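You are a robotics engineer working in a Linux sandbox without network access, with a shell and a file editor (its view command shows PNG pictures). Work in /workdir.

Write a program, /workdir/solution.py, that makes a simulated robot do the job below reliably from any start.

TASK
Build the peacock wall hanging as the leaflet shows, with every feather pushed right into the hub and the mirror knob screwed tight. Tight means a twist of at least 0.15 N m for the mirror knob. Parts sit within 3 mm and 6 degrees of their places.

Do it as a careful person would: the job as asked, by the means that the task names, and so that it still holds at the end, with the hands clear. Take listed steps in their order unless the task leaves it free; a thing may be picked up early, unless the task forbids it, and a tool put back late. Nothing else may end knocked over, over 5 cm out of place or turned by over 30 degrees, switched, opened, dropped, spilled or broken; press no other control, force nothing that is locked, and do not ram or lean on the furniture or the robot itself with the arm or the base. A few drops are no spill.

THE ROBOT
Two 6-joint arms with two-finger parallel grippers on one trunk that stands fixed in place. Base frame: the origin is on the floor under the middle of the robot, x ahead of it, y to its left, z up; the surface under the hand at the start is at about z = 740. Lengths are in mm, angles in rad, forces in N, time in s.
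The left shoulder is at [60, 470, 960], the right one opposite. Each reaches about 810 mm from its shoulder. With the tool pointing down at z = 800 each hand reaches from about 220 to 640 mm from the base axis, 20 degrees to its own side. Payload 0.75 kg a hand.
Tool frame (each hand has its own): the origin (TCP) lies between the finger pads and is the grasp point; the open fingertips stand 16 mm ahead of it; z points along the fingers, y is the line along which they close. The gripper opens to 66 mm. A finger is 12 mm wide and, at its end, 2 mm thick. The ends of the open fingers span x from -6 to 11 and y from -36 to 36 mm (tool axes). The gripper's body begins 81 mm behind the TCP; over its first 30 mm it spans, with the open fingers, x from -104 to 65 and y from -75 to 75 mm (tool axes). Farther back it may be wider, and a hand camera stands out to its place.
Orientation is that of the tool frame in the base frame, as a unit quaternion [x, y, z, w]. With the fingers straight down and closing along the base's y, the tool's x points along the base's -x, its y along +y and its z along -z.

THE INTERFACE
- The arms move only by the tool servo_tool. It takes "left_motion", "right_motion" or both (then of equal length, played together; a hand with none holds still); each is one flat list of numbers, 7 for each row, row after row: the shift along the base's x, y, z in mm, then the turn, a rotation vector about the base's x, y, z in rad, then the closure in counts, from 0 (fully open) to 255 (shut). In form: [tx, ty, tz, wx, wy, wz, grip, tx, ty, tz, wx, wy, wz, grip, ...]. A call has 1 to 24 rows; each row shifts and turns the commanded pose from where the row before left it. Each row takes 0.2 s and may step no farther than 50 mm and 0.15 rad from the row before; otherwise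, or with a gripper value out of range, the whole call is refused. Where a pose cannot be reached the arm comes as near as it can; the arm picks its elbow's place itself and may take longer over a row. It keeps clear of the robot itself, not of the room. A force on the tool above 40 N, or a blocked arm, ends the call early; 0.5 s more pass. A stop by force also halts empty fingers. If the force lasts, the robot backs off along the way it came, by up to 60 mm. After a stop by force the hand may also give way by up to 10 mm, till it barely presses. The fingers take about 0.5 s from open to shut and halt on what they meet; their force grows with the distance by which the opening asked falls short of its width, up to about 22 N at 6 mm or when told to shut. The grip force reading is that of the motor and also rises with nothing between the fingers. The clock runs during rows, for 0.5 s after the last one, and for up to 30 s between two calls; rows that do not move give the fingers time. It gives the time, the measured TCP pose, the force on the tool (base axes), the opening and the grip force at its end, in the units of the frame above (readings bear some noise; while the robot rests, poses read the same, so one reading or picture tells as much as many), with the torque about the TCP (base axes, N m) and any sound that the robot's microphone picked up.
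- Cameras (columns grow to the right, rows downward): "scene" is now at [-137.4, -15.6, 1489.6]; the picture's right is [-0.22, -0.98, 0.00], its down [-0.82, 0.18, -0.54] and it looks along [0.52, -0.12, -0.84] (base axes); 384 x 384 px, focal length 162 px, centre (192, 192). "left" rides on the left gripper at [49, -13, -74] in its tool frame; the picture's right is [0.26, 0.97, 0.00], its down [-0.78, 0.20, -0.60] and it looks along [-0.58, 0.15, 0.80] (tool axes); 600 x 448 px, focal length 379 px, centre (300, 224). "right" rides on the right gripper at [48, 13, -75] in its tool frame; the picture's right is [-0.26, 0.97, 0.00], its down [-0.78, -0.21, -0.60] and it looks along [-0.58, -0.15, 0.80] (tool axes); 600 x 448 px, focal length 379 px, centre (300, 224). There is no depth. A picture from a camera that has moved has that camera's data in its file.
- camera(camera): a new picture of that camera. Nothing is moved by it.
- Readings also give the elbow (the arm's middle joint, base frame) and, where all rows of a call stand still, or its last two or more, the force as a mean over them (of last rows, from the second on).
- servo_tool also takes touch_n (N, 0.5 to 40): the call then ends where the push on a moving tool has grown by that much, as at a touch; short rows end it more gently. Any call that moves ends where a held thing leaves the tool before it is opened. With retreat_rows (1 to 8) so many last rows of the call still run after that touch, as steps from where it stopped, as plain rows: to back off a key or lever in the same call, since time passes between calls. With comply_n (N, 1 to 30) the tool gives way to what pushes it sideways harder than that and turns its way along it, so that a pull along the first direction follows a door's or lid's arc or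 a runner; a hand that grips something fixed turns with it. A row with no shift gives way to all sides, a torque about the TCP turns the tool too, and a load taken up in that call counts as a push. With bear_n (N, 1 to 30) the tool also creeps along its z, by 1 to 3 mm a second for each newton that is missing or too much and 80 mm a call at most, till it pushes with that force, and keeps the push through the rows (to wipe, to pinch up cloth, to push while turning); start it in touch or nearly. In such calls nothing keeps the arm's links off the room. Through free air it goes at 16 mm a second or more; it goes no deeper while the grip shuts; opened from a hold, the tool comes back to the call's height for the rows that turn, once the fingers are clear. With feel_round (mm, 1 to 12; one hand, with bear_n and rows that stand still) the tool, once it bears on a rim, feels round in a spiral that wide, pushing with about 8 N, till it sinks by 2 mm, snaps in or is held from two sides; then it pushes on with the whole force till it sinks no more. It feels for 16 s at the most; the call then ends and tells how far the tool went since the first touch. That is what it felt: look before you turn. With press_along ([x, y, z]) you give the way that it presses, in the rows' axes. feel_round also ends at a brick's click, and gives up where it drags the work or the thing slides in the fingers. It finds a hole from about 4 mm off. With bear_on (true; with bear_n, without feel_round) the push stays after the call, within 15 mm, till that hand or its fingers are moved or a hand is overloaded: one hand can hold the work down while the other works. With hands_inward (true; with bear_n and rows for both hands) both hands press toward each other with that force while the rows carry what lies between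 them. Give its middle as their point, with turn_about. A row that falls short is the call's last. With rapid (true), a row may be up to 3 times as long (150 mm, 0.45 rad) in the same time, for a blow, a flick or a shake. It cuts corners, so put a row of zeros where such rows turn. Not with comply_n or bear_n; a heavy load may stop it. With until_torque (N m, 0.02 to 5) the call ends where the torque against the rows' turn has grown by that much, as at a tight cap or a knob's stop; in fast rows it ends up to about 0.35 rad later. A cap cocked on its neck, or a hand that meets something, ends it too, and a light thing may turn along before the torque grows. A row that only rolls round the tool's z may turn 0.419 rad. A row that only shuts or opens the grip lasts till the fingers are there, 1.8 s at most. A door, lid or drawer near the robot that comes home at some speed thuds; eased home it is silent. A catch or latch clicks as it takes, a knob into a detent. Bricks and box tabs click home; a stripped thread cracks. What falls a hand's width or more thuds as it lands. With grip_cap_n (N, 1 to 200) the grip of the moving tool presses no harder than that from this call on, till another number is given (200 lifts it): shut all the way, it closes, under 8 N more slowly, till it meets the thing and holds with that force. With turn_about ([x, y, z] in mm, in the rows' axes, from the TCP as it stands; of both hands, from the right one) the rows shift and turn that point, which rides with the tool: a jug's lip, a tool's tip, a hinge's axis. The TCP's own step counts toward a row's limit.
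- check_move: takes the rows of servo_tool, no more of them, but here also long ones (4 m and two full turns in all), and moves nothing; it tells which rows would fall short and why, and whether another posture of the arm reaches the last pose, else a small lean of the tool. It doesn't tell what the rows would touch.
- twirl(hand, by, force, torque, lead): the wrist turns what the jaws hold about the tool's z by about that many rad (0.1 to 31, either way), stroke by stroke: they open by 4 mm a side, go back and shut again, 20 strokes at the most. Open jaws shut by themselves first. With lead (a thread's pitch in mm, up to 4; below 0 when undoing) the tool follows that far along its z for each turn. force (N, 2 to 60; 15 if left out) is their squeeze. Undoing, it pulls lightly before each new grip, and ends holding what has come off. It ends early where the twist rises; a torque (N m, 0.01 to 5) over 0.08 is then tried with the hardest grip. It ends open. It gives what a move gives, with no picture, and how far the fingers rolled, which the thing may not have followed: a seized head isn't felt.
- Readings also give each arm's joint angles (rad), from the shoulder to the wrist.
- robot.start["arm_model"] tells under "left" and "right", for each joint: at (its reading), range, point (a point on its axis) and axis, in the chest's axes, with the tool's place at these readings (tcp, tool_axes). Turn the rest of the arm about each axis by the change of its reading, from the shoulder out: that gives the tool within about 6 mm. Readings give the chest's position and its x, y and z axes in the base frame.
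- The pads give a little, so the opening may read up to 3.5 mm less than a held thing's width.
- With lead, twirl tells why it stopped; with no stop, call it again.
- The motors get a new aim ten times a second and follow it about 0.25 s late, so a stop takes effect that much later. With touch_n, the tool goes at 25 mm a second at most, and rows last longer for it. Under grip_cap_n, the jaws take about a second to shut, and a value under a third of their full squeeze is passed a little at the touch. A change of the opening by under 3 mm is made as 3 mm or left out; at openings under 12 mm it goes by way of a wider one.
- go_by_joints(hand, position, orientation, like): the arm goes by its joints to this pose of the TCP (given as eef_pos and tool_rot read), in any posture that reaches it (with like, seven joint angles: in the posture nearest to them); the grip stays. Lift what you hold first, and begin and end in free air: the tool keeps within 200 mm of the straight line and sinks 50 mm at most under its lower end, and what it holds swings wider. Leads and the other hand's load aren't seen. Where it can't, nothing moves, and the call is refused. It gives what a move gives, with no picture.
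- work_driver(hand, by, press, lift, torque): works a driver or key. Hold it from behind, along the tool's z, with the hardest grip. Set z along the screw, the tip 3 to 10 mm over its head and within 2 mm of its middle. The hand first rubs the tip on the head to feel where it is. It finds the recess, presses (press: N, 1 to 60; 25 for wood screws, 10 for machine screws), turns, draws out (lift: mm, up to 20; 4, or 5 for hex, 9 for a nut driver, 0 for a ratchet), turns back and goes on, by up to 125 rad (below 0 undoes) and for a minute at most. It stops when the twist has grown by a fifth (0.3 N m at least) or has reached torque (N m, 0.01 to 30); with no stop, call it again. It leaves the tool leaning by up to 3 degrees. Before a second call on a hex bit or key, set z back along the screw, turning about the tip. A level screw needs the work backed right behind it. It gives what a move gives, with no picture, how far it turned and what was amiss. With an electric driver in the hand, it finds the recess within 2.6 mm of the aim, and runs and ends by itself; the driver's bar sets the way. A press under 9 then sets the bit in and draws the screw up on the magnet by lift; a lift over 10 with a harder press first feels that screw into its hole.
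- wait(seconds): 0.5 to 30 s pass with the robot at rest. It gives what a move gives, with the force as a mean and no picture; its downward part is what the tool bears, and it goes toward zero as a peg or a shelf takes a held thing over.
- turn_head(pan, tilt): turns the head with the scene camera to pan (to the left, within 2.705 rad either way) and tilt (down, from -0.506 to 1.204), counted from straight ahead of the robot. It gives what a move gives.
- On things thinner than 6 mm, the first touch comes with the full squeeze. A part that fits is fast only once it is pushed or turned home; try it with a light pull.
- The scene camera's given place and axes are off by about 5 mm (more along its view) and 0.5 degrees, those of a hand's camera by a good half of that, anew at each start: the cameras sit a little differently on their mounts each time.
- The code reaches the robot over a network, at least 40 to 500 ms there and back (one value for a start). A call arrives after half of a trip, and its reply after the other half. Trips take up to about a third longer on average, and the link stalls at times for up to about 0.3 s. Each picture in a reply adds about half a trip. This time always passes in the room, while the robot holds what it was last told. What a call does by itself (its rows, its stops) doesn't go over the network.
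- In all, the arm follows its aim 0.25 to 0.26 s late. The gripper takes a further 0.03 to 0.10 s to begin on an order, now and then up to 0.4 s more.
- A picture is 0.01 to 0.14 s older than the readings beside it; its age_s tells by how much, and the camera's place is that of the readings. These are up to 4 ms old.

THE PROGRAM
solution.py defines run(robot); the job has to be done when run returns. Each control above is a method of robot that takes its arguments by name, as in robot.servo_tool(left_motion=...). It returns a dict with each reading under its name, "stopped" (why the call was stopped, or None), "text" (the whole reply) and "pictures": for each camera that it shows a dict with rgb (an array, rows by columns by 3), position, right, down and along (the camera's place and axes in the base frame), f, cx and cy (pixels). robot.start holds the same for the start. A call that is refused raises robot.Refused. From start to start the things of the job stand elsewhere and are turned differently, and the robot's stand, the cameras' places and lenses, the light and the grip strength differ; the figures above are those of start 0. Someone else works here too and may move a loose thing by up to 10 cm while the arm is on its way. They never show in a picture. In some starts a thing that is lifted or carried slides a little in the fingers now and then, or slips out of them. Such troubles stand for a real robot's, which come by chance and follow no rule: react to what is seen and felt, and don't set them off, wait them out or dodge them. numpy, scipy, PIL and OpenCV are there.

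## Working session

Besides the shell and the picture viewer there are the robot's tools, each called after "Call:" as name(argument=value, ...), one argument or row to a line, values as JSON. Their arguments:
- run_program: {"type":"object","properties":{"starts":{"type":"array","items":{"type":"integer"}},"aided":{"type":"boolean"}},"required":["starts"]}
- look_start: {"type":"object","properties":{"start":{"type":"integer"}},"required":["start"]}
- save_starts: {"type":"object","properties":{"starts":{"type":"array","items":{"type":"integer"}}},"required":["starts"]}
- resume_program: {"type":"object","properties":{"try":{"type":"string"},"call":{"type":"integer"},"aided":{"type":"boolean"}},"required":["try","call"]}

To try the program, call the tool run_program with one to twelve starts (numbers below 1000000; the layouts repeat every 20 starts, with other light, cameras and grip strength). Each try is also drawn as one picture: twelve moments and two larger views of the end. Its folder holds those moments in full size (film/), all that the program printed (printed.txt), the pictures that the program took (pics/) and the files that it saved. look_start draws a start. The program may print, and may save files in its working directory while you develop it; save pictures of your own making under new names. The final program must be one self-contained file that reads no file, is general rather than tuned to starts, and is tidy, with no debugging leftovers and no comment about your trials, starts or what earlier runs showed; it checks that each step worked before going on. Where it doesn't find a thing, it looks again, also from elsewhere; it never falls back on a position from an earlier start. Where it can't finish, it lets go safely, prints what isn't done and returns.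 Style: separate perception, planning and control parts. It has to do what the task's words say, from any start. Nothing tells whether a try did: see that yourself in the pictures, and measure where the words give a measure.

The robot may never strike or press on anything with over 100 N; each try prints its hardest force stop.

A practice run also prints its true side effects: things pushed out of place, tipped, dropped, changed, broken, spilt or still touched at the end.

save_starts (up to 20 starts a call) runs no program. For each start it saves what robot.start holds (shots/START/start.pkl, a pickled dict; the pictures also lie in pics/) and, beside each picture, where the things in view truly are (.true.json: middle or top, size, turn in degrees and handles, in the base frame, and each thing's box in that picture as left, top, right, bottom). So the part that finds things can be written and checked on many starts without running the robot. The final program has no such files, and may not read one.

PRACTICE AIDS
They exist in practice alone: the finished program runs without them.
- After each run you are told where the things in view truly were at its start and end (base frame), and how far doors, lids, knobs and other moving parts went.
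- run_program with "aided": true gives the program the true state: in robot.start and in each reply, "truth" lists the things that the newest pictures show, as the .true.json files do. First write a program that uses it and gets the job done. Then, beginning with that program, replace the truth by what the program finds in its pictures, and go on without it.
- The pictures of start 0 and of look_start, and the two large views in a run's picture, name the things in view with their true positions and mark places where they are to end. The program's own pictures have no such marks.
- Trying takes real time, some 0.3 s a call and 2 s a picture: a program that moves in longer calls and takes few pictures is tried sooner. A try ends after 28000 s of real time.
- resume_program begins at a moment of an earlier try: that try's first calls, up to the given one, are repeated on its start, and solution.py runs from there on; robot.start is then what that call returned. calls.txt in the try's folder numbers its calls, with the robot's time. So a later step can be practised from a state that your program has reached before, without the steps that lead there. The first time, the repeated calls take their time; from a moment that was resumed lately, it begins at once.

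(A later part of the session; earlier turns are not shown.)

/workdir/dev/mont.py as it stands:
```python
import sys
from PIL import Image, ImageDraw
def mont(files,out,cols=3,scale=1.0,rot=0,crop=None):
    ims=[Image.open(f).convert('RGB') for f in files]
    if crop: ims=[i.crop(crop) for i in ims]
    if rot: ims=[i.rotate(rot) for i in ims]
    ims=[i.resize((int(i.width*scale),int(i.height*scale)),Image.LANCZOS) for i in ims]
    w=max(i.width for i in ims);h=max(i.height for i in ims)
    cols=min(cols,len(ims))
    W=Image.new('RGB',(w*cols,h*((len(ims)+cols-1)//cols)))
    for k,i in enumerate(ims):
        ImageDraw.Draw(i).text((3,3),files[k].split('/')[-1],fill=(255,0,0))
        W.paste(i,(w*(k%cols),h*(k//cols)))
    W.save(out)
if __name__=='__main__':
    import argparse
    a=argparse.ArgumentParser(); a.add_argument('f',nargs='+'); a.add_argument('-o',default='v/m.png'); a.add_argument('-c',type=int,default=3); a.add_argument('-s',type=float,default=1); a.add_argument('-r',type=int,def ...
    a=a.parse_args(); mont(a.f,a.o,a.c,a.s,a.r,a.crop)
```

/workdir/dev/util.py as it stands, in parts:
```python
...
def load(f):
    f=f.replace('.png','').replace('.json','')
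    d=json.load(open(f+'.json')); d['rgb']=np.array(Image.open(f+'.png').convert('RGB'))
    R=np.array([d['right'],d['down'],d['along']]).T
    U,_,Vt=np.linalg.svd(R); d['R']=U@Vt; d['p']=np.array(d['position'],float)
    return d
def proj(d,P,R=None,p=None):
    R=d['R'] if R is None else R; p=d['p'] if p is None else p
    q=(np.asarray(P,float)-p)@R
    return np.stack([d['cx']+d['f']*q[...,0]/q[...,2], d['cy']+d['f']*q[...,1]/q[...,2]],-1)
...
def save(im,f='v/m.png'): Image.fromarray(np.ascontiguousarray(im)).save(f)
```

```bash
cd /workdir; cat > dev/kin.py <<'EOF'
import numpy as np
from scipy.spatial.transform import Rotation as Rot
def rv(w): return Rot.from_rotvec(w).as_matrix()
class Kin:
    def __init__(s,m,chest=(0,0,960.)):
        k=[0,1,3,4,5,6]
        s.q0=np.array(m['at'])[k]; s.pt=np.array(m['point'])[k]+chest; s.ax=np.array(m['axis'])[k]; s.ax/=np.linalg.norm(s.ax,axis=1)[:,None]
        s.tcp=np.array(m['tcp'])+chest; U,_,V=np.linalg.svd(np.array(m['tool_axes']).T); s.R0=U@V; s.rng=np.array(m['range'])[k]
    def fk(s,q):
        R=np.eye(3); t=np.zeros(3); P=[];A=[]
        for i in range(6):
            P.append(R@s.pt[i]+t); A.append(R@s.ax[i])
            Ri=rv(s.ax[i]*(q[i]-s.q0[i])); t=t+R@(s.pt[i]-Ri@s.pt[i]); R=R@Ri
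        p=R@s.tcp+t; A=np.array(A)
        J=np.vstack([np.cross(A,p-np.array(P)).T,A.T])
        return p,R@s.R0,J
    def ik(s,p,R,q):
        q=np.array(q,float)
        for i in range(30):
            a,B,J=s.fk(q); e=np.r_[p-a,Rot.from_matrix(R@B.T).as_rotvec()]
            q+=np.linalg.solve(J,e)
            if np.abs(e).max()<1e-6: break
        return q
EOF
python3 - <<'EOF'
import sys,pickle; sys.path.insert(0,'dev')
from kin import *
np.set_printoptions(precision=1, suppress=True, linewidth=200)
m,log=pickle.load(open('runs/006_start0/log.pkl','rb'))
K=Kin(m['right'],np.array([-0.1,0,959.7]))
q0=None
for i,l in enumerate(log[:148]):
    r=l['r']; q=np.array(r['right_joint angles'])[[0,1,3,4,5,6]]
    if q0 is None: q0=q; p0=np.array(r['right_eef_pos']); c0=l['p']
    qc=K.ik(l['p'],l['R'],q); p=np.array(r['right_eef_pos'])
    if i<8 or i%2==0: print(l['tag'],l['p']-c0,p-p0,'q',(q-q0)*1000,'c-q',(qc-q)*1000,'F',r['right_ft_force'],'fk',K.fk(q)[0]-p)
EOF
```

```text
start [0. 0. 0.] [0. 0. 0.] q [0. 0. 0. 0. 0. 0.] c-q [ -3.   15.8 -24.3  -4.5   0.9  -2.1] F [-5.1, -4.2, 2.0] fk [0.1 0.1 0.3]
wait [0. 0. 0.] [0.4 0.4 0. ] q [ 0.  2.  0.  2. -2.  0.] c-q [ -3.   13.8 -24.3  -6.5   2.9  -2.1] F [-4.7, -4.2, 2.1] fk [-0.4  0.  -0.7]
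wait [0. 0. 0.] [0.7 0.5 0. ] q [ 0.  2. -2.  2. -2. -2.] c-q [ -3.   13.8 -22.3  -6.5   2.9  -0.1] F [-4.1, -3.1, 1.7] fk [-0.3  0.4 -0.2]
wait [0. 0. 0.] [1.  0.6 0.1] q [ 0.  2. -3.  2. -2. -2.] c-q [ -3.   13.8 -21.3  -6.5   2.9  -0.1] F [-2.7, -3.1, 1.4] fk [-0.3  0.6 -0. ]
ax0 [2. 0. 0.] [2.1 0.9 0.4] q [-2.  4. -7.  2.  0. -4.] c-q [ -4.1  15.8 -24.5  -6.5   4.1  -1.2] F [-5.7, -5.6, 0.6] fk [-0.2  0.2 -0.2]
ax0 [4. 0. 0.] [ 3.4  0.7 -0.2] q [ -6.   7. -12.   2.   2.  -7.] c-q [ -3.2  16.9 -26.9  -6.5   5.3  -1.3] F [-5.8, -5.3, 1.9] fk [ 0.5 -0.2  0.3]
ax0 [6. 0. 0.] [ 6.3  0.4 -0.5] q [ -9.  13. -19.   2.   3. -11.] c-q [ -3.3  15.  -27.2  -6.5   7.6  -0.3] F [-6.0, -4.5, -0.3] fk [-0.3  0.3 -0.4]
ax0 [8. 0. 0.] [ 8.8  0.2 -0.5] q [-14.  18. -28.   2.   7. -14.] c-q [ -1.3  14.1 -25.7  -6.5   6.9  -0.4] F [-5.8, -6.0, -0.7] fk [ 0.   0.1 -0.4]
ax0 [10.  0.  0.] [11.2  0.5 -0.4] q [-18.  23. -36.   2.  12. -18.] c-q [ -0.4  13.3 -25.2  -6.5   5.3   0.6] F [-5.9, -4.7, 0.9] fk [-0.2 -0.7 -0.7]
ax0 [14.  0.  0.] [15.3  0.4 -0.5] q [-23.  32. -52.   2.  19. -25.] c-q [ -1.4  12.7 -24.4  -6.5   5.1   1.6] F [-4.8, -5.1, -0.5] fk [-0.5 -0.1 -0.7]
ax0 [14.  0.  0.] [17.2  0.4 -1. ] q [-27.  37. -61.   2.  21. -28.] c-q [  2.6   7.7 -15.4  -6.5   3.1   4.6] F [-1.5, -0.3, 0.9] fk [ 0.4  0.1 -0.2]
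ax0 [10.  0.  0.] [15.8 -0.9 -3.7] q [-27.  37. -50.   2.  14. -28.] c-q [  8.6  -0.7 -11.2  -6.5   3.3  10.6] F [3.5, 3.7, 0.2] fk [ 0.1 -0.3 -0.4]
ax0 [6. 0. 0.] [12.  -1.8 -7.3] q [-21.  37. -36.   2.   7. -25.] c-q [  8.7  -9.  -10.2  -6.5   3.6  13.7] F [5.1, 3.7, -2.2] fk [-0.5  0.1 -0.5]
ax0 [2. 0. 0.] [ 7.1 -2.5 -9.2] q [-14.  32. -19.   2.   2. -20.] c-q [  7.9 -12.2 -12.5  -6.5   2.1  14.8] F [6.8, 6.4, -2.0] fk [-0.9 -0.  -0.6]
ax0 [-2.  0.  0.] [  2.4  -2.6 -10. ] q [ -7.  23.  -3.   2.  -7. -13.] c-q [  7.1 -11.2 -14.1  -6.5   4.7  14. ] F [6.0, 5.9, -2.2] fk [-0.4  0.4  0.2]
ax0 [-6.  0.  0.] [-1.8 -2.2 -9.4] q [  0.  14.  11.   2. -14.  -4.] c-q [  6.4 -10.2 -13.8  -6.5   5.4  11.3] F [6.6, 6.2, -3.5] fk [-0.2  0.5  0.2]
ax0 [-10.   0.   0.] [-5.5 -2.1 -9.1] q [  5.   7.  25.   2. -19.   1.] c-q [  7.7 -11.  -13.8  -6.5   4.2  12.7] F [5.9, 5.7, -2.5] fk [-0.2 -0.3 -0.4]
ax0 [-14.   0.   0.] [-9.2 -1.6 -8.5] q [ 12.   0.  35.   2. -23.   8.] c-q [  7.2 -11.7 -10.1  -6.5   2.1  12.1] F [6.3, 5.6, -2.6] fk [-0.2 -0.1 -0.3]
ax0 [-14.   0.   0.] [-10.9  -2.2  -8.1] q [ 13.  -5.  44.   2. -28.  10.] c-q [  6.2  -6.7 -19.1  -6.5   7.1  10.1] F [2.6, 3.6, -2.3] fk [ 0.2 -0.3 -0.7]
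ax0 [-10.   0.   0.] [-10.   -1.3  -6.4] q [ 13.  -5.  37.   2. -21.  10.] c-q [ -0.3   1.  -25.8  -6.5   6.2   3.7] F [-2.4, -1.8, -2.0] fk [-0.  -0.4 -0.6]
ax0 [-6.  0.  0.] [-5.   0.4 -1.9] q [  8.  -5.  19.   2. -12.   7.] c-q [ -1.6   8.8 -21.8  -6.5   3.4   0.3] F [-4.4, -3.6, 0.4] fk [-0.3 -0.3 -0.5]
ax0 [-2.  0.  0.] [-1.6  0.6 -0.5] q [ 3. -1.  7.  2. -9.  1.] c-q [ -2.9  12.8 -24.1  -6.5   6.7   0. ] F [-5.6, -4.2, 0.9] fk [ 0.1  0.3 -0.6]
ax1 [0. 2. 0.] [ 1.2  1.1 -0.9] q [ 0.  6. -3.  2. -4. -2.] c-q [ -0.2  14.2 -29.2  -6.5   8.4   2.8] F [-4.6, -5.4, 0.9] fk [-0.6  0.  -0.9]
ax1 [0. 6. 0.] [ 3.4  3.7 -1. ] q [  0.  14. -21.   2.   2.  -2.] c-q [  5.4  15.1 -27.3  -6.5   9.5   8.4] F [-4.7, -5.0, 0.6] fk [-0.1  0.4  0.2]
ax1 [ 0. 10.  0.] [ 3.9  7.9 -2. ] q [  5.  26. -38.   2.   9.   1.] c-q [  6.   12.2 -26.6  -6.5   9.8  10.9] F [-5.2, -6.2, 0.4] fk [-0.4 -0.  -0. ]
ax1 [ 0. 14.  0.] [ 4.4 10.9 -1.5] q [  8.  35. -54.   2.  16.   5.] c-q [  8.5  12.3 -27.2  -6.5  10.2  12.4] F [-4.4, -5.7, 0.7] fk [ 0.   0.1 -0.6]
ax1 [ 0. 14.  0.] [ 3.9 13.1 -1.4] q [ 12.  39. -61.   2.  21.   8.] c-q [  4.5   8.3 -20.2  -6.5   5.2   9.4] F [-0.4, -1.0, 0.7] fk [-0.3 -0.1 -0.8]
ax1 [ 0. 10.  0.] [ 2.6 11.6 -3.8] q [ 12.  39. -52.   2.  16.   8.] c-q [ -1.   -0.8 -12.6  -6.5   2.8   3.9] F [3.1, 3.1, 0.4] fk [-0.4 -0.2 -0.7]
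ax1 [0. 6. 0.] [ 1.9  7.7 -7.6] q [  8.  39. -38.   2.   7.   7.] c-q [ -2.6  -9.9 -10.3  -6.5   4.5  -0.6] F [5.0, 4.8, -0.8] fk [-0.2  0.2 -0.6]
ax1 [0. 2. 0.] [ 1.8  3.9 -9.7] q [  1.  37. -26.   2.   2.   1.] c-q [ -1.2 -16.8  -6.2  -6.5   2.4  -0.2] F [5.2, 6.9, -2.1] fk [ 0.4 -0.3 -0.7]
ax1 [ 0. -2.  0.] [ 1.3 -0.7 -9.9] q [-4. 26. -7.  2. -5. -6.] c-q [ -1.9 -14.6  -9.4  -6.5   2.4   1.1] F [5.1, 6.4, -2.9] fk [ 0.1 -0.1 -0.2]
ax1 [ 0. -6.  0.] [ 0.7 -5.1 -9.3] q [ -9.  14.  14.   2. -14. -11.] c-q [ -2.7 -11.3 -14.8  -6.5   4.5   0.3] F [5.0, 6.3, -2.8] fk [-0.3 -0.2 -0.6]
ax1 [  0. -10.   0.] [  1.1  -9.1 -10.1] q [-16.   7.  28.   2. -23. -18.] c-q [ -1.5 -12.9 -13.5  -6.5   6.7   1.5] F [4.8, 6.2, -2.7] fk [ 0.2 -0.1 -0.2]
ax1 [  0. -14.   0.] [  1.5 -12.9  -9.2] q [-21.  -1.  40.   2. -28. -23.] c-q [ -2.4 -13.4 -10.4  -6.5   5.1   0.6] F [5.8, 6.3, -3.0] fk [-0.1  0.5 -0.5]
ax1 [  0. -14.   0.] [  1.8 -14.7  -9. ] q [-25.  -5.  47.   2. -28. -27.] c-q [  1.6  -9.4 -17.4  -6.5   5.1   4.6] F [1.8, 0.7, -1.7] fk [-0.4 -0.4 -0.6]
ax1 [  0. -10.   0.] [  3.3 -13.2  -6.2] q [-25.  -7.  37.   2. -25. -27.] c-q [  7.5   1.1 -22.5  -6.5   8.7  10.5] F [-2.3, -3.3, -2.4] fk [0.3 0.4 0.1]
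ax1 [ 0. -6.  0.] [ 3.9 -9.4 -3. ] q [-20.  -7.  25.   2. -16. -23.] c-q [  8.3   9.7 -25.8  -6.5   6.5  12.3] F [-3.9, -5.3, -0.1] fk [-0.3 -0.  -0. ]
ax1 [ 0. -2.  0.] [ 3.6 -4.2 -1.3] q [-13.  -1.  11.   2. -12. -18.] c-q [  7.1  12.4 -27.4  -6.5   9.4  13.1] F [-4.8, -5.1, 0.3] fk [-0.1 -0.6 -0.9]
ax2 [0. 0. 2.] [ 3.7 -2.5  0. ] q [-11.   2.   0.   2.  -2. -14.] c-q [  8.   10.6 -26.1  -6.5   7.9  11.9] F [-3.8, -4.9, 0.1] fk [ 0.1 -0.6 -0.7]
ax2 [0. 0. 6.] [ 3.8 -2.3  2.1] q [ -9.   2.  -9.   2.  10. -14.] c-q [  6.    4.3 -20.9  -6.5   6.   11.9] F [-3.0, -4.2, -0.2] fk [-0.2  0.4 -0.4]
ax2 [ 0.  0. 10.] [ 3.1 -3.   2.2] q [ -9.   2. -10.   2.  19. -14.] c-q [  6.   -1.9 -23.9  -6.5   7.2  11.9] F [-1.5, -2.7, -1.3] fk [-0.5  0.  -0.2]
ax2 [ 0.  0. 14.] [ 2.5 -3.4  3.4] q [ -9.   2. -14.   2.  28. -14.] c-q [  6.   -8.  -24.1  -6.5   8.4  11.9] F [1.0, 2.0, -3.3] fk [-0.2  0.1 -0.3]
ax2 [ 0.  0. 14.] [ 2.7 -3.1  4.8] q [ -9.   0. -17.   2.  33. -14.] c-q [  6.   -6.  -21.1  -6.5   3.4  11.9] F [0.7, 0.1, -2.0] fk [-0.3 -0.  -0. ]
ax2 [ 0.  0. 10.] [ 3.9 -1.5  5.2] q [ -9.   0. -17.   2.  24. -14.] c-q [  6.    0.1 -16.9  -6.5   2.2  11.9] F [0.5, -0.1, -0.8] fk [-0.2 -0.3 -0.4]
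ax2 [0. 0. 6.] [ 5.2 -0.2  5.1] q [ -9.   0. -17.   2.  14. -14.] c-q [  6.    6.3 -12.9  -6.5   2.   11.9] F [1.6, 1.4, 1.6] fk [-0.2 -0.1 -0.4]
ax2 [0. 0. 2.] [5.6 0.3 3.5] q [ -9.   0. -14.   2.   3. -14.] c-q [  6.   12.6 -12.1  -6.5   2.9  11.9] F [0.0, 0.2, 2.6] fk [0.2 0.2 0.4]
ax2 [ 0.  0. -2.] [5.7 0.2 1.1] q [ -9.   2.  -9.   2.  -7. -14.] c-q [  6.   17.  -13.5  -6.5   2.8  11.9] F [0.5, 0.7, 2.2] fk [0.2 0.4 0.6]
ax2 [ 0.  0. -6.] [ 5.8  0.9 -2.8] q [ -9.  11.  -7.   2. -18. -14.] c-q [  6.   14.5 -12.1  -6.5   3.9  11.9] F [0.8, -0.3, 1.9] fk [ 0.4 -0.  -0.3]
ax2 [  0.   0. -10.] [ 5.5  0.7 -8.2] q [ -9.  19.  -3.   2. -28. -13.] c-q [  6.   13.2 -12.8  -6.5   4.   10.9] F [0.6, -0.1, 1.8] fk [ 0.4 -0.1  0.3]
ax2 [  0.   0. -14.] [  5.6   0.8 -11.2] q [ -9.  25.   0.   2. -37. -13.] c-q [  6.   13.9 -12.7  -6.5   3.2  10.9] F [0.5, 0.5, 2.4] fk [ 0.3 -0.2 -0.3]
ax2 [  0.   0. -14.] [  5.3   0.3 -13.7] q [ -9.  30.   2.   2. -40. -13.] c-q [  6.    8.9 -14.7  -6.5   6.2  10.9] F [0.4, 0.5, 0.5] fk [ 0.1 -0.3 -0.7]
ax2 [  0.   0. -10.] [  4.   -1.1 -14. ] q [ -7.  30.   2.   2. -32. -13.] c-q [  4.    2.2 -17.8  -6.5   8.   10.9] F [0.8, 1.0, -0.1] fk [-0.4  0.6 -0.4]
ax2 [ 0.  0. -6.] [  2.4  -2.3 -13.8] q [ -7.  30.   2.   2. -21. -13.] c-q [  4.   -4.5 -21.1  -6.5   6.9  10.9] F [0.7, -1.4, -1.0] fk [-0.3  0.2 -0.6]
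ax2 [ 0.  0. -2.] [  1.4  -3.2 -13.4] q [ -7.  28.   2.   2. -12. -13.] c-q [  4.   -9.  -24.5  -6.5   7.8  10.9] F [0.0, -0.3, -2.9] fk [-0.3 -0.   0. ]
ax3 [0. 0. 0.] [ 2.6 -0.8 -9.5] q [ -7.  21.   0.   7. -18. -13.] c-q [ -0.3 -11.8 -12.5   0.2   2.6   1. ] F [4.9, 6.4, -2.5] fk [-0.3  0.2 -0.1]
ax3 [0. 0. 0.] [ 1.   0.8 -9.9] q [-14.   9.  25.  37. -54. -30.] c-q [ -2.  -12.4 -14.2  -5.6   6.4  -3.1] F [4.7, 6.2, -1.9] fk [ 0.1 -0.1 -0.4]
ax3 [0. 0. 0.] [ 0.4 -2.2 -9.4] q [-20.  -1.  39.  44. -59. -44.] c-q [  4.   -2.4 -28.2 -12.6  11.4  10.9] F [-1.0, -1.0, -1.8] fk [ 0.1 -0.1  0.2]
ax3 [0. 0. 0.] [ 3.1 -2.6 -3.5] q [-16.  -1.  18.  23. -30. -28.] c-q [  8.7  10.2 -30.5 -15.8  14.6  16. ] F [-3.6, -4.4, -0.5] fk [-0.4  0.2 -0.4]
ax3 [0. 0. 0.] [ 4.  -1.9 -0.7] q [ -7.   7. -10.  -5.   7.  -6.] c-q [  8.2  15.4 -26.2 -10.8  10.2  13.4] F [-4.7, -6.4, 0.7] fk [0.  0.  0.3]
ax3 [0. 0. 0.] [ 4.3 -2.8 -1.1] q [  1.  19. -26. -29.  33.  12.] c-q [  8.6  17.2 -34.2  -8.7  17.2  13.3] F [-5.2, -5.8, 0.7] fk [-0.6 -0.2 -0.6]
ax3 [0. 0. 0.] [ 4.4  1.6 -1. ] q [  8.  30. -47. -35.  42.  24.] c-q [  1.6   6.2 -13.2  -2.7   8.2   1.3] F [2.0, 3.6, 1.1] fk [ 0.4 -0.1 -0.4]
ax3 [0. 0. 0.] [ 3.2  1.6 -5.9] q [  1.  30. -28.  -8.  16.   7.] c-q [ 0.2 -7.6 -8.2 -7.8  1.2  0.4] F [3.1, 5.0, -0.5] fk [-0.5 -0.1 -0.6]
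ax4 [0. 0. 0.] [ 1.9  0.3 -9.2] q [ -7.  28. -14.  14.   0. -13.] c-q [ -0.7  -6.1 -21.2  -6.1  15.8   0.5] F [2.5, 3.0, -2.3] fk [-0.2  0.3 -0. ]
ax4 [0. 0. 0.] [ 1.3 -0.6 -4.3] q [-16.  28. -31.  35.  35. -30.] c-q [ -0.8   6.5 -26.2  -3.2  11.2  -2.1] F [-4.1, -3.3, -1.2] fk [-0.   0.1 -0.3]
ax4 [0. 0. 0.] [ 4.2  0.  -2.9] q [-21.  28. -36.  40.  33. -39.] c-q [  4.2   6.5 -21.2  -8.2  13.2   6.9] F [3.4, 1.4, 0.2] fk [-0.4  0.1 -0.4]
ax4 [0. 0. 0.] [ 5.6 -0.6 -5.3] q [-18.  28. -28.  19.  16. -25.] c-q [ 10.3  -6.1  -7.2 -11.1  -0.2  12.5] F [5.0, 4.9, -1.0] fk [ 0.4 -0.5 -0.2]
ax4 [0. 0. 0.] [ 4.7 -1.6 -9.6] q [ -6.  23.  -3.  -8. -18.  -2.] c-q [  7.6 -13.2 -10.5  -9.2   4.   10.7] F [6.5, 5.7, -2.6] fk [-0.3  0.1 -0.2]
ax4 [0. 0. 0.] [ 4.3 -2.  -9.4] q [  3.   9.  21. -35. -51.  19.] c-q [  8.1 -10.7 -13.2  -8.6   7.7  12.6] F [5.6, 5.4, -2.7] fk [0.5 0.3 0. ]
ax4 [0. 0. 0.] [ 1.5 -1.8 -9.1] q [ 10.   2.  33. -38. -56.  31.] c-q [  1.1  -3.7 -25.2  -5.6  12.7   0.6] F [-2.0, -1.6, -1.8] fk [-0.3  0.3 -0.1]
ax4 [0. 0. 0.] [-0.1 -0.9 -5.1] q [  5.   2.  18. -15. -28.  17.] c-q [ -3.4   7.8 -31.5  -2.2  14.   -8.3] F [-4.0, -2.2, -0.2] fk [-0.2  0.1 -0.3]
ax5 [0. 0. 0.] [ 0.6  0.4 -1.2] q [ 1.  4.  0. -2. -7. -9.] c-q [ -4.   11.8 -24.3  -2.5   7.9  -8.1] F [-5.2, -4.4, 1.1] fk [ 0.1  0.4 -0.4]
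ax5 [0. 0. 0.] [ 0.6  0.4 -1.1] q [  0.   4.   0.   2.  -5. -46.] c-q [ -3.   11.8 -24.3  -6.5   5.9  -1. ] F [-5.4, -3.3, 0.0] fk [-0.4  0.3 -0.5]
ax5 [0. 0. 0.] [ 1.8 -0.3 -1.2] q [ -4.   4.  -2.   0.  -5. -58.] c-q [  1.   11.8 -22.3  -4.5   5.9  11. ] F [-3.3, -3.7, 0.7] fk [ 0.5 -0.   0.1]
ax5 [0. 0. 0.] [ 2.3 -0.1 -1.1] q [ -4.   4.  -2.   0.  -7. -27.] c-q [  1.   11.8 -22.3  -4.5   7.9   9.9] F [0.1, -0.5, 1.4] fk [ 0.3  0.1 -0. ]
ax5 [0. 0. 0.] [ 2.   0.5 -1.2] q [-4.  4. -2.  4. -9. -4.] c-q [  1.   11.8 -22.3  -8.5   9.8  16.9] F [-1.6, -3.0, 0.6] fk [0.4 0.3 0.1]
ax5 [0. 0. 0.] [ 1.7  0.2 -1.2] q [-4.  6. -2.  4. -5. 33.] c-q [  1.    9.8 -22.3  -8.5   5.8   9.9] F [-2.3, -2.7, 0.3] fk [-0.  -0.2 -0.8]
ax5 [0. 0. 0.] [ 2.3  0.4 -1.2] q [-4.  6. -2.  4. -7. 41.] c-q [  1.    9.8 -22.3  -8.5   7.8   1.9] F [-2.2, -2.1, 1.0] fk [-0.4 -0.1 -0.8]
ax5 [0. 0. 0.] [ 2.5  0.9 -1.3] q [-4.  6. -3.  5. -9. 15.] c-q [  1.    9.8 -21.3  -9.5   9.8  -2.1] F [-0.7, -0.4, 0.9] fk [-0.2  0.  -0.5]
```

```bash
cd /workdir; python3 - <<'EOF'
import sys,pickle; sys.path.insert(0,'dev')
from kin import *
np.set_printoptions(precision=2, suppress=True, linewidth=200)
m,log=pickle.load(open('runs/006_start0/log.pkl','rb'))
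K=Kin(m['right'],np.array([-0.1,0,959.7]))
D=[];T=[]
for i,l in enumerate(log[:148]):
    r=l['r']; q=np.array(r['right_joint angles'])[[0,1,3,4,5,6]]
    qm=K.ik(np.array(r['right_eef_pos']),Rot.from_quat(r['right_tool_rot']).as_matrix(),q)
    qc=K.ik(l['p'],l['R'],q); J=K.fk(q)[2].copy(); J[:3]/=1000
    T.append(J.T@np.r_[r['right_ft_force'],r['right_wrist_torque']]); D.append(qc-qm)
D=np.array(D);T=np.array(T)
for j in range(6):
    a=np.polyfit(T[:,j],D[:,j]*1000,1); print(j,'mrad/Nm',a,'res',np.std(np.polyval(a,T[:,j])-D[:,j]*1000),'tau range',np.percentile(T[:,j],[5,95]),'d range',np.percentile(D[:,j]*1000,[5,95]))
EOF
```

```text
0 mrad/Nm [-8.45  3.41] res 3.5838278107397676 tau range [-0.38  0.49] d range [-3.09  9.09]
1 mrad/Nm [-2.77  3.58] res 10.27338229222569 tau range [-1.02  1.28] d range [-12.6   15.19]
2 mrad/Nm [ -3.44 -18.2 ] res 3.277366109194851 tau range [-2.33  2.44] d range [-29.33  -8.69]
3 mrad/Nm [ 5.31 -6.82] res 2.0907777315302307 tau range [-0.22  0.21] d range [-10.59  -3.05]
4 mrad/Nm [1.27 5.43] res 3.8460247482791003 tau range [-1.67  1.49] d range [ 0.58 13.43]
5 mrad/Nm [-69.31   5.75] res 3.0153723213861228 tau range [-0.12  0.11] d range [-3.26 14.56]
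```

```bash
cd /workdir; python3 - <<'EOF'
import sys,pickle; sys.path.insert(0,'dev')
from kin import *
np.set_printoptions(precision=3, suppress=True, linewidth=200)
m,log=pickle.load(open('runs/006_start0/log.pkl','rb'))
K=Kin(m['right'],np.array([-0.1,0,959.7]))
D=[];W=[]
for i,l in enumerate(log[:148]):
    r=l['r']; q=np.array(r['right_joint angles'])[[0,1,3,4,5,6]]
    qm=K.ik(np.array(r['right_eef_pos']),Rot.from_quat(r['right_tool_rot']).as_matrix(),q)
    qc=K.ik(l['p'],l['R'],q); J=K.fk(q)[2].copy(); J[:3]/=1000
    W.append(np.r_[r['right_ft_force'],r['right_wrist_torque']]); D.append(qc-qm)
D=np.array(D)*1000;W=np.array(W)
A=np.c_[D-D.mean(0),np.ones(len(D))]
X=np.linalg.lstsq(A,W,rcond=None)[0]; print(X.T, (A@X-W).std(0), W.std(0))
print(J.T@X.T)
print(np.linalg.inv(J.T))
EOF
```

```text
[[ 0.013 -0.168  0.476  0.082  0.313  0.069 -0.061]
 [-0.1   -0.187  0.502  0.122  0.348  0.048 -0.066]
 [ 0.008  0.188  0.128  0.014  0.029 -0.006 -0.52 ]
 [ 0.001 -0.001 -0.009 -0.005 -0.001  0.    -0.011]
 [ 0.002  0.     0.008 -0.005  0.002 -0.001 -0.006]
 [ 0.006  0.    -0.     0.009 -0.     0.01   0.017]] [1.123 1.14  0.537 0.041 0.042 0.031] [4.083 4.271 1.691 0.07  0.065 0.079]
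[[-0.03  -0.001 -0.006  0.019  0.001  0.001  0.017]
 [ 0.005 -0.057 -0.132 -0.024 -0.068 -0.008  0.259]
 [ 0.021  0.038 -0.261 -0.054 -0.167 -0.028  0.171]
 [-0.014 -0.001 -0.002 -0.007  0.001 -0.009 -0.018]
 [ 0.014  0.051 -0.126 -0.029 -0.092 -0.017  0.022]
 [-0.006 -0.     0.    -0.009  0.    -0.01  -0.017]]
[[-1.567  1.992 -3.571 -0.012  1.585 -1.554]
 [ 1.436  2.174 -3.896  0.002  1.716  1.442]
 [-0.    -1.63  -0.888 -0.007  2.518  0.014]
 [-0.287 -0.434  0.778  0.772 -1.078 -0.665]
 [-0.313  0.4   -0.712  0.836  0.991 -0.713]
 [ 0.002  0.002 -0.004 -0.005  0.006 -0.996]]
```

```bash
cd /workdir; python3 - <<'EOF'
import sys,pickle; sys.path.insert(0,'dev')
from kin import *
np.set_printoptions(precision=3, suppress=True, linewidth=200)
m,log=pickle.load(open('runs/006_start0/log.pkl','rb'))
K=Kin(m['right'],np.array([-0.1,0,959.7]))
D=[];W=[];JJ=[]
for i,l in enumerate(log[:100]):
    r=l['r']; q=np.array(r['right_joint angles'])[[0,1,3,4,5,6]]
    qm=K.ik(np.array(r['right_eef_pos']),Rot.from_quat(r['right_tool_rot']).as_matrix(),q)
    qc=K.ik(l['p'],l['R'],q); J=K.fk(q)[2].copy(); J[:3]/=1000
    W.append(np.r_[r['right_ft_force'],r['right_wrist_torque']]); D.append(qc-qm); JJ.append(J)
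D=np.array(D)*1000;W=np.array(W)
e=np.array([np.cos(.83),np.sin(.83)])
F=np.c_[W[:,:2]@e,W[:,:2]@[-e[1],e[0]],W[:,2]]
for i in range(0,100,3): print(D[i].round(1),F[i].round(1),W[i,3:])
print(J)
EOF
```

```text
[ -2.8  14.9 -23.8  -5.4  -0.2  -1.2] [-6.5  0.9  2. ] [-0.09  0.03 -0.1 ]
[ -2.   13.5 -20.7  -5.7   1.1  -0.2] [-4.1 -0.1  1.4] [-0.06  0.02 -0.06]
[ -2.7  14.5 -25.   -5.6   4.2   1. ] [-7.4  1.4 -0.3] [-0.05 -0.05 -0.1 ]
[ -1.8  13.8 -23.5  -5.5   3.3   1.8] [-8.   1.2  0.4] [ 0.05 -0.1  -0.09]
[  1.8   7.9 -15.1  -5.5   0.8   3.4] [-1.2  0.9  0.9] [-0.07 -0.01 -0.05]
[  8.5  -4.4 -13.   -6.1   3.8  12.4] [ 7.  -1.2 -0.8] [-0.09  0.04  0.13]
[  9.4 -11.8 -10.8  -6.9   1.9  13.7] [ 9.3 -0.7 -2. ] [-0.1   0.04  0.14]
[  7.7 -10.3 -13.3  -7.2   3.   12.3] [ 7.7 -1.1 -2. ] [-0.11  0.04  0.1 ]
[  7.4 -10.5 -13.2  -6.    4.7  11.5] [ 8.2 -0.5 -2.5] [-0.09  0.07  0.08]
[  9.   -9.4 -11.1  -6.2   1.6  13.2] [ 8.9  0.5 -2.8] [-0.08  0.05  0.11]
[ -0.8   2.6 -26.3  -6.5   7.6   3.5] [-2.9  0.6 -2. ] [ 0.01 -0.09 -0.01]
[ -3.2  12.9 -23.9  -5.8   4.8  -1.3] [-7.4  0.2  0.5] [ 0.05 -0.03 -0.06]
[  0.5  14.8 -26.9  -5.7   5.9   2.3] [-7.1 -0.2  0.9] [ 0.04 -0.11 -0.04]
[  7.   12.1 -25.1  -5.7   6.9  10.7] [-7.2 -0.1  0.5] [ 0.06 -0.07  0.1 ]
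[  8.9  13.5 -27.1  -7.5   8.7  13.4] [-7.2 -0.6  0.7] [ 0.05 -0.06  0.06]
[  1.7   4.9 -12.3  -6.    4.    5.6] [ 3.4 -0.3  0.7] [-0.06  0.08  0.  ]
[-2.  -9.1 -9.4 -6.3  2.3  0.1] [ 6.9 -0.5 -0.8] [-0.09  0.06 -0.12]
[ -2.3 -16.1  -6.1  -7.3   1.7   0.3] [ 9.2  0.4 -2.5] [-0.09  0.07 -0.06]
[ -2.3 -10.7 -13.4  -7.1   3.5   2.3] [ 8.   0.6 -2.8] [-0.09  0.05 -0.09]
[ -1.7 -12.6 -11.4  -6.9   3.4   0.9] [ 7.8  0.5 -1.4] [-0.08  0.03 -0.09]
[  1.8  -9.3 -15.1  -6.8   3.8   4.3] [ 1.7 -0.9 -1.7] [0. 0. 0.]
[  7.4   4.4 -24.8  -6.2   6.9  11.5] [-4.2 -0.4 -0.3] [ 0.04 -0.06  0.12]
[  6.8  12.7 -24.7  -7.5   7.   11.5] [-7.   0.1  0.3] [ 0.04 -0.11  0.09]
[  6.4   7.9 -24.7  -5.3   7.8  10. ] [-5.7 -0.1 -0.9] [ 0.04 -0.03  0.02]
[  7.1  -2.1 -22.7  -7.3   7.   11.6] [-3.  -0.7 -1.3] [ 0.08 -0.06  0.08]
[  7.6 -10.5 -21.3  -9.3   5.2  12.8] [-0.8  0.3 -3.6] [ 0.05 -0.05  0.1 ]
[  6.4  -0.6 -14.1  -7.7  -0.3  10.9] [ 0.3 -0.4 -0.8] [-0.06  0.07  0.12]
[  5.9   8.9 -14.   -6.4   4.4   9.9] [ 1.8 -0.1  2.1] [-0.07  0.08  0.1 ]
[  6.5  16.4 -14.6  -7.1   3.2  10.9] [0.9 0.1 2.2] [-0.07  0.04  0.07]
[  5.6  14.1 -10.2  -7.2   1.1  10.2] [ 0.7 -0.   1.8] [-0.09  0.06  0.09]
[  6.   14.  -11.8  -8.7   1.1  11.4] [ 0.7 -0.   2.4] [-0.06  0.04  0.09]
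[  5.4   6.4 -15.5  -6.5   8.5   9.8] [ 3.1 -0.6  1. ] [ 0.03 -0.05  0.05]
[  5.1  -3.2 -21.2  -7.5   6.6   9.9] [-0.6 -1.5 -1. ] [ 0.07 -0.06  0.05]
[  5.  -12.5 -24.7  -7.5   6.7   9.7] [ 1.3 -0.3 -5.2] [ 0.04 -0.09  0.06]
[[-0.343 -0.089 -0.238 -0.129 -0.136 -0.   ]
 [ 0.315 -0.097 -0.258  0.119 -0.146 -0.   ]
 [ 0.    -0.466 -0.253  0.001  0.006  0.   ]
 [ 0.    -0.735 -0.735  0.585 -0.733 -0.026]
 [ 0.     0.678  0.678  0.634  0.68  -0.019]
 [ 1.     0.    -0.    -0.506  0.006 -0.999]]
```

```bash
cd /workdir; python3 dev/mont.py $(for s in 1 2 3 4 5 6 7 8 9 10 11 12 13 14 15 16 17 18 19 0; do echo shots/$s/pics/000_right.png; done) -c 5 -s 0.6 -r 180
```

```text
(no output)
```

View /workdir/v/m.png

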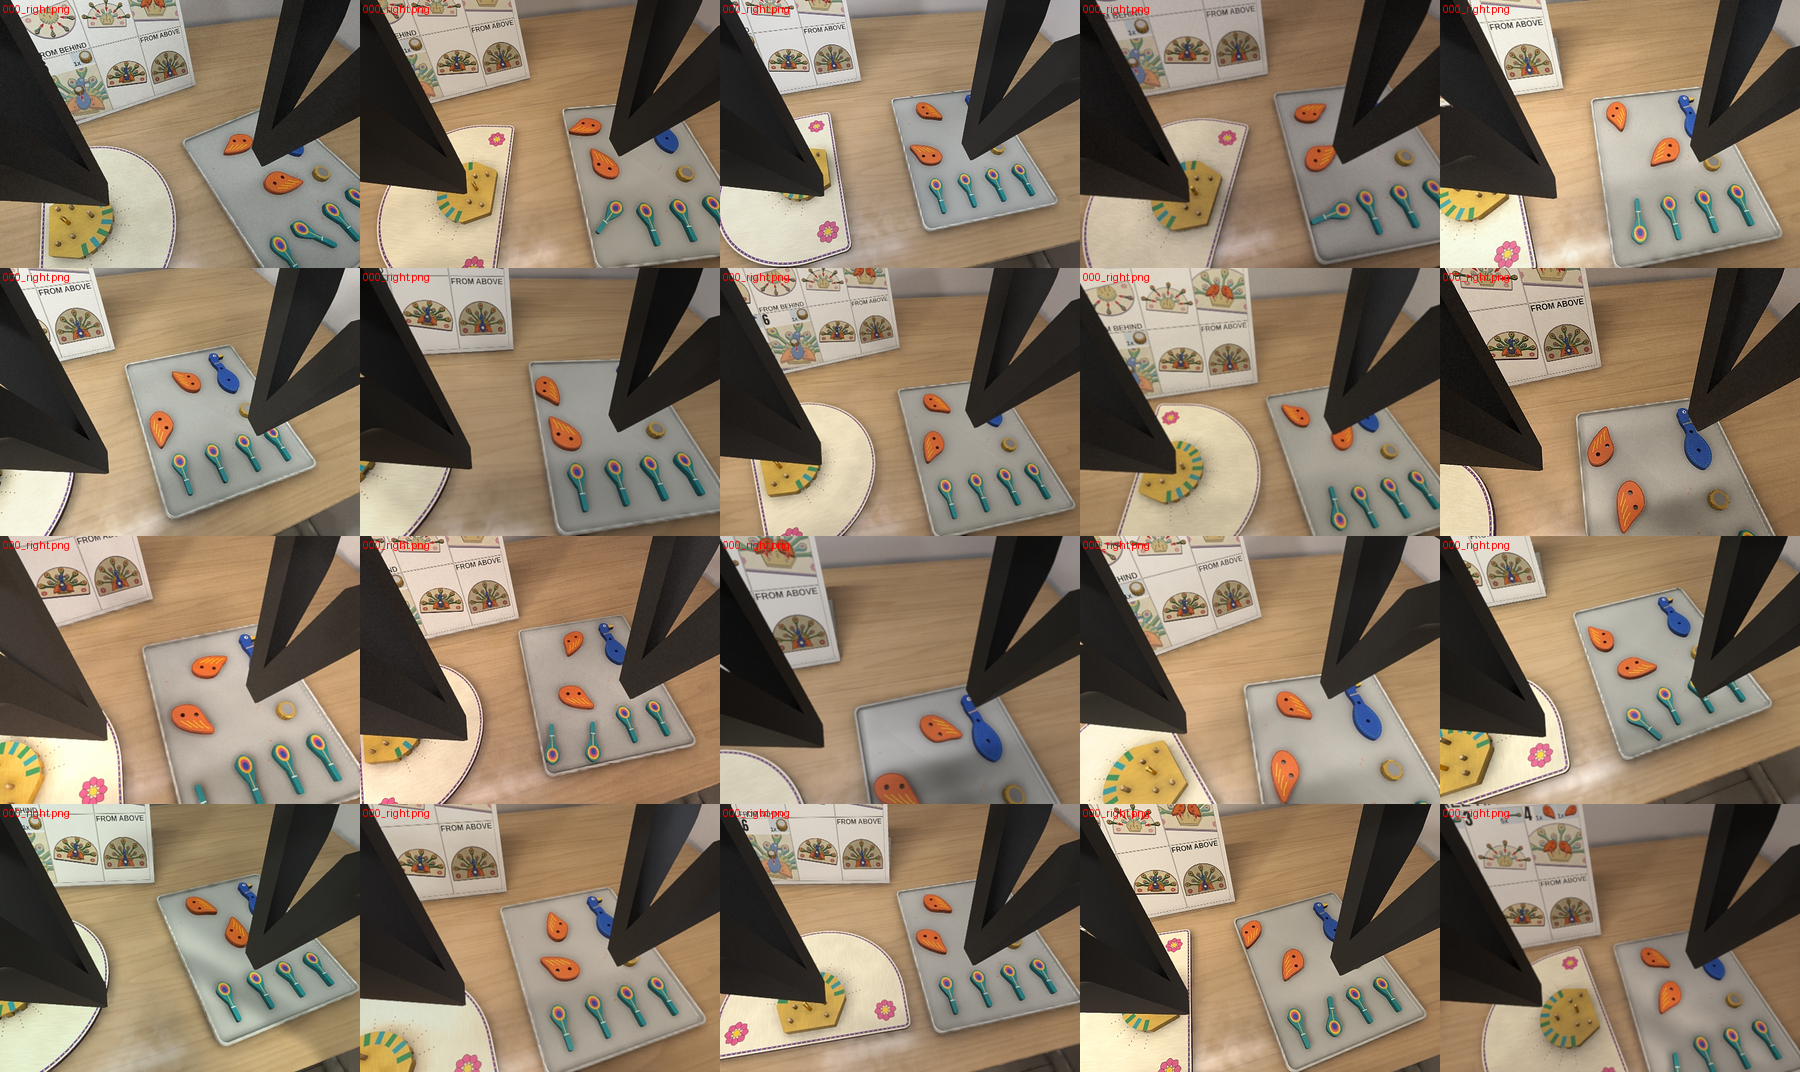

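```bash
cd /workdir; cat > dev/edge0.py <<'EOF'
from util import *
from scipy.optimize import least_squares
COL=dict(cream=(225,210,170),gold=(185,145,50),green=(55,130,70),teal=(45,135,140),purple=(110,65,130),pink=(215,70,120),yellow=(235,185,35),dot=(120,100,65),wood=(185,145,100),wall=(110,85,35),dark=(30,25,15),peg=(165,125,85),grey=(170,170,170),
  fgreen=(35,115,60),fteal=(30,130,130),orange=(225,100,40),blue=(45,70,165),white=(230,230,225),brown=(130,45,20))
LUM=np.ones((3,3))/3
WM=np.eye(3)-0.85*LUM
def measure(img,uv,nrm,d,wid,reach,sig=1.1):
    n=len(uv); st=0.5; K=12
    t=np.arange(-int(reach/st)-K,int(reach/st)+K+1)*st
    tan=np.stack([-nrm[:,1],nrm[:,0]],1)
    prof=0
    for o in(-.8,0,.8):
        xy=(uv[:,None]+t[None,:,None]*nrm[:,None]+o*tan[:,None]-.5).astype(np.float32)
        prof=prof+cv2.remap(img,xy[...,0],xy[...,1],cv2.INTER_LINEAR,borderMode=cv2.BORDER_REPLICATE)/3
    k=np.arange(-K,K+1)*st
    s=np.where(wid>0,np.clip(wid/2,1.1,2.2),sig)[:,None]
    g=np.exp(-k**2/2/s**2)
    ker=np.where(wid[:,None]>0,(1-k**2/s**2)*g,k*g); ker-=g*ker.sum(1,keepdims=True)/g.sum(1,keepdims=True)
    ker/=np.clip(ker,0,None).sum(1,keepdims=True)
    win=np.lib.stride_tricks.sliding_window_view
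    lin=np.einsum('ntck,nk->ntc',win(prof,2*K+1,1),ker)
    lg=np.einsum('ntck,nk->ntc',win(np.log(prof+12),2*K+1,1),ker)
    w=d@WM; dd=(w*d).sum(1); w=w/dd[:,None]
    sc=np.einsum('ntc,nc->nt',lg,w)
    cos=sc*np.sqrt(dd)[:,None]/np.sqrt(np.einsum('ntc,cd,ntd->nt',lg,WM,lg)+1e-9)
    tt=t[K:-K]
    val=np.minimum(sc,1)*np.clip(cos,0,1)**2*np.exp(-.5*(tt/(reach*.9))**2)
    pk=np.zeros_like(sc,bool); pk[:,1:-1]=(sc[:,1:-1]>=sc[:,:-2])&(sc[:,1:-1]>sc[:,2:])
    i=np.argmax(val*pk,1); r=np.arange(n); q=(val*pk)[r,i]
    mean=win(prof,9,1)[r,i+K-4].mean(-1)+12
    sl=np.einsum('ntc,nc->nt',lin,w/mean)
    for _ in range(3):
        i=np.clip(i,1,len(tt)-2); i=i+(sl[r,i+1]>sl[r,i])*1-((sl[r,i-1]>sl[r,i])&(sl[r,i+1]<=sl[r,i]))*1
    i=np.clip(i,1,len(tt)-2)
    a,b,c=sl[r,i-1],sl[r,i],sl[r,i+1]
    off=tt[i]+st*np.clip(.5*(a-c)/np.minimum(a-2*b+c,-1e-9),-1,1)
    return off,q
def dl(a,b): return np.log(np.array(COL[b])+12.)-np.log(np.array(COL[a])+12.)
class M:
    def __init__(s): s.P=[];s.T=[];s.d=[];s.w=[];s.tag=[]
    def add(s,P,T,a,b,w=0,tag=''):
        P=np.atleast_2d(P); T=np.broadcast_to(T,P.shape)
        s.P+=list(P); s.T+=list(T); s.d+=[dl(a,b)]*len(P); s.w+=[w]*len(P); s.tag+=[tag]*len(P)
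    def line(s,p,q,n,a,b,w=0,tag=''):
        p=np.array(p,float);q=np.array(q,float); u=(np.arange(n)+.5)/n
        s.add(p+u[:,None]*(q-p),(q-p)/np.linalg.norm(q-p),a,b,w,tag)
    def arc(s,c,r,a0,a1,n,a,b,w=0,tag='',ry=None):
        t=np.radians(a0+(a1-a0)*(np.arange(n)+.5)/n); ry=r if ry is None else ry
        T=np.c_[-r*np.sin(t),ry*np.cos(t),0*t]
        s.add(np.array(c)+np.c_[r*np.cos(t),ry*np.sin(t),0*t],T/np.linalg.norm(T,axis=1)[:,None],a,b,w,tag)
    def done(s):
        for k in('P','T','d','w','tag'): setattr(s,k,np.array(getattr(s,k)))
        return s
def view(d,m,R,p):
    uv=proj(d,m.P,R,p); t=proj(d,m.P+.1*m.T,R,p)-uv; t/=np.linalg.norm(t,axis=1)[:,None]
    nrm=np.stack([-t[:,1],t[:,0]],1)   # a is on the left of T seen from above
    side=np.cross(m.T,[0,0,1.]); wid=np.abs(((proj(d,m.P+.1*side,R,p)-uv)*nrm).sum(1))*10*m.w
    z=((m.P-p)@R)[:,2]
    ok=(z>20)&(uv[:,0]>5)&(uv[:,0]<2*d['cx']-5)&(uv[:,1]>5)&(uv[:,1]<2*d['cy']-5)
    return uv,nrm,wid,ok
def finger_mask(d):
    g=cv2.GaussianBlur(d['rgb'],(0,0),1.5).max(2)<58
    g=cv2.morphologyEx(g.astype(np.uint8),cv2.MORPH_OPEN,np.ones((15,15)))
    return cv2.dilate(g,np.ones((11,11)))>0
def obs(d,m,R,p,reach,vis=None):
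    uv,nrm,wid,ok=view(d,m,R,p)
    if 'fm' not in d: d['fm']=finger_mask(d); d['img']=d['rgb'].astype(np.float32)
    I=np.flatnonzero(ok&(True if vis is None else vis)); I=I[~d['fm'][uv[I,1].astype(int),uv[I,0].astype(int)]]
    off,q=measure(d['img'],uv[I],nrm[I],m.d[I],wid[I],reach)
    g=q>.2
    return I[g],(uv[I]+off[:,None]*nrm[I])[g],nrm[I][g],q[g]
def upd(R,p,x,c): 
    Q=Rot.from_rotvec(x[3:6]/100).as_matrix(); return Q@R,c+Q@(p-c)+x[:3]
def fit(d,m,R,p,reaches=(20,12,8,4,3,2.5),visf=None,prior=.02):
    for reach in reaches:
        I,u,n,q=obs(d,m,R,p,reach,None if visf is None else visf(m,p)); c=m.P[I].mean(0)
        f=lambda x: np.r_[((proj(d,m.P[I],*upd(R,p,x,c))-u)*n).sum(1),x*prior]
        r=least_squares(f,np.zeros(6),loss='cauchy',f_scale=reach/6); R,p=upd(R,p,r.x,c)
    return R,p,(I,u,n,r.fun[:-6])
def draw(d,m,R,p,ob,s=2):
    im=cv2.resize(d['rgb'],None,fx=s,fy=s,interpolation=cv2.INTER_CUBIC); uv,_,_,ok=view(d,m,R,p)
    good=np.zeros(len(uv),bool); good[ob[0][np.abs(ob[3])<1]]=True
    for i in np.flatnonzero(ok): cv2.circle(im,tuple((uv[i]*s*16-8).astype(int)),20,(0,255,0) if good[i] else (255,0,0),-1,cv2.LINE_AA,4)
    return im
EOF
cat > dev/ba_board.py <<'EOF'
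from edge0 import *
import pickle
P0=dict(H=15,Rh=52,Ri=36,sw=3.5,bx=38,by=-43,d0=57,dd=6,Rb=144.3,yb=-54.3,fx=113,fy=-27,fr=4.8,a0=10,da=20,cy=0,cx=52,Hs=11,ms=4.5,ye=-58)
def board(g):
    m=M(); H=g['H']
    for k in range(9):
        a=np.radians(g['a0']+g['da']*k); e=np.array([np.cos(a),np.sin(a),0]); s=np.array([-e[1],e[0],0]); z=np.array([0,0,H]); c='teal' if k%2 else 'green'
        m.line(z+e*38-s*g['sw'],z+e*50-s*g['sw'],5,c,'gold',tag='top'); m.line(z+e*50+s*g['sw'],z+e*38+s*g['sw'],5,c,'gold',tag='top')
        m.line(z+e*g['Ri']+s*2,z+e*g['Ri']-s*2,2,c,'gold',tag='top')
        for j in range(4):
            for T in(e,s): m.add(e*(g['d0']+j*g['dd']),T,'cream','dot',1.5,tag='dot')
    m.arc((0,0,H),g['Rh'],0,180,40,'gold','cream',tag='hub')
    m.line((-g['cx'],g['cy'],H),(-g['bx'],g['by'],H),10,'gold','cream',tag='hub'); m.line((-g['bx'],g['by'],H),(g['bx'],g['by'],H),14,'gold','cream',tag='hub'); m.line((g['bx'],g['by'],H),(g['cx'],g['cy'],H),10,'gold','cream',tag='hub')
    for sx in(1,-1): m.arc((sx*g['fx'],g['fy'],0),g['fr'],0,360,8,'yellow','cream',tag='fl')
    for r,(a,b),tag in((g['Rb'],('cream','purple'),'rim'),):
        m.arc((0,0,0),r,0,180,90,a,b,2.5,tag); m.line((-r,0,0),(-r,-48,0),10,a,b,2.5,tag); m.line((r,-48,0),(r,0,0),10,a,b,2.5,tag); m.line((-135,g['yb'],0),(135,g['yb'],0),54,a,b,2.5,tag)
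    m.arc((0,0,0),148,0,180,90,'cream','wood',tag='edge'); m.line((-135,g['ye'],0),(135,g['ye'],0),54,'cream','wood',tag='edge')
    return m.done()
def visf(m,p):
    out=np.cross(m.T,[0,0,1.]); facing=((p-m.P)*out).sum(1)>0
    v=~(((m.tag=='hub')|(m.tag=='edge'))&facing)
    top=m.P+(p-m.P)*((15-m.P[:,2])/(p[2]-m.P[:,2]))[:,None]
    v&=~((m.P[:,2]<1)&(np.hypot(top[:,0],top[:,1])<54))
    return v
if __name__=='__main__':
    names=['021_right','023_right','025_right','028_right','030_right','034_right','036_right','042_left','044_left','046_left','049_left']
    Rb=Rot.from_rotvec([0,0,np.radians(9)]).as_matrix(); c=np.array([408,-76,748])+Rb@[0,-45,0]
    D=[load('runs/004_start0/pics/'+n) for n in names]; m=board(P0); poses=[]; ims=[]
    for d in D:
        R=Rb.T@d['R']; p=Rb.T@(d['p']-c); best=None
        for dx in(-12,-4,4,12):
          for dy in(-12,-4,4,12):
            r=fit(d,m,R,p+[dx,dy,0],(16,8,4),visf,.1); n=(np.abs(r[2][3])<1).sum()
            if best is None or n>best[0]: best=(n,r)
        r=fit(d,m,*best[1][:2],(6,4,3),visf); poses.append(r[:2]); print(best[0],r[1]-p,np.degrees(Rot.from_matrix(r[0]@R.T).as_rotvec()))
    g=dict(P0); keys=[k for k in g if k not in('Hs','ms','cy')]
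    for it,reach in enumerate((5,4,3,3)):
        m=board(g); O=[obs(d,m,R,p,reach,visf(m,p)) for d,(R,p) in zip(D,poses)]
        def f(x):
            mm=board({**g,**{k:g[k]+x[i] for i,k in enumerate(keys)}}); y=x[len(keys):].reshape(-1,6)
            return np.concatenate([((proj(d,mm.P[o[0]],*upd(R,p,y[j],np.zeros(3)))-o[1])*o[2]).sum(1) for j,(d,(R,p),o) in enumerate(zip(D,poses,O))]+[x*.01])
        r=least_squares(f,np.zeros(len(keys)+6*len(D)),loss='cauchy',f_scale=.5,max_nfev=15)
        g={**g,**{k:g[k]+r.x[i] for i,k in enumerate(keys)}}; y=r.x[len(keys):].reshape(-1,6); poses=[upd(R,p,y[j],np.zeros(3)) for j,(R,p) in enumerate(poses)]
        print({k:round(float(v),2) for k,v in g.items()},np.median(np.abs(r.fun)))
    m=board(g)
    for d,(R,p) in zip(D,poses):
        r=fit(d,m,R,p,(3,),visf); ims.append(draw(d,m,*r,s=1)); print(len(r[2][0]),np.median(np.abs(r[2][3])),p-Rb.T@(d['p']-c),np.degrees(Rot.from_matrix(R@(Rb.T@d['R']).T).as_rotvec()))
    pickle.dump((names,poses,g),open('dev/board_ba.pkl','wb'))
    save(np.vstack([np.hstack(ims[0:3]),np.hstack([ims[5],ims[7],ims[9]])]))
EOF
cd /workdir; time PYTHONPATH=dev python3 dev/ba_board.py
```

```text
Traceback (most recent call last):
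  File "/workdir/dev/ba_board.py", line 1, in <module>
    from edge0 import *
  File "/workdir/dev/edge0.py", line 1, in <module>
    from util import *
  File "/workdir/dev/util.py", line 1, in <module>
    import numpy as np, json, cv2, glob
ModuleNotFoundError: No module named 'cv2'

real	0m0.161s
user	0m0.193s
sys	0m0.016s
```

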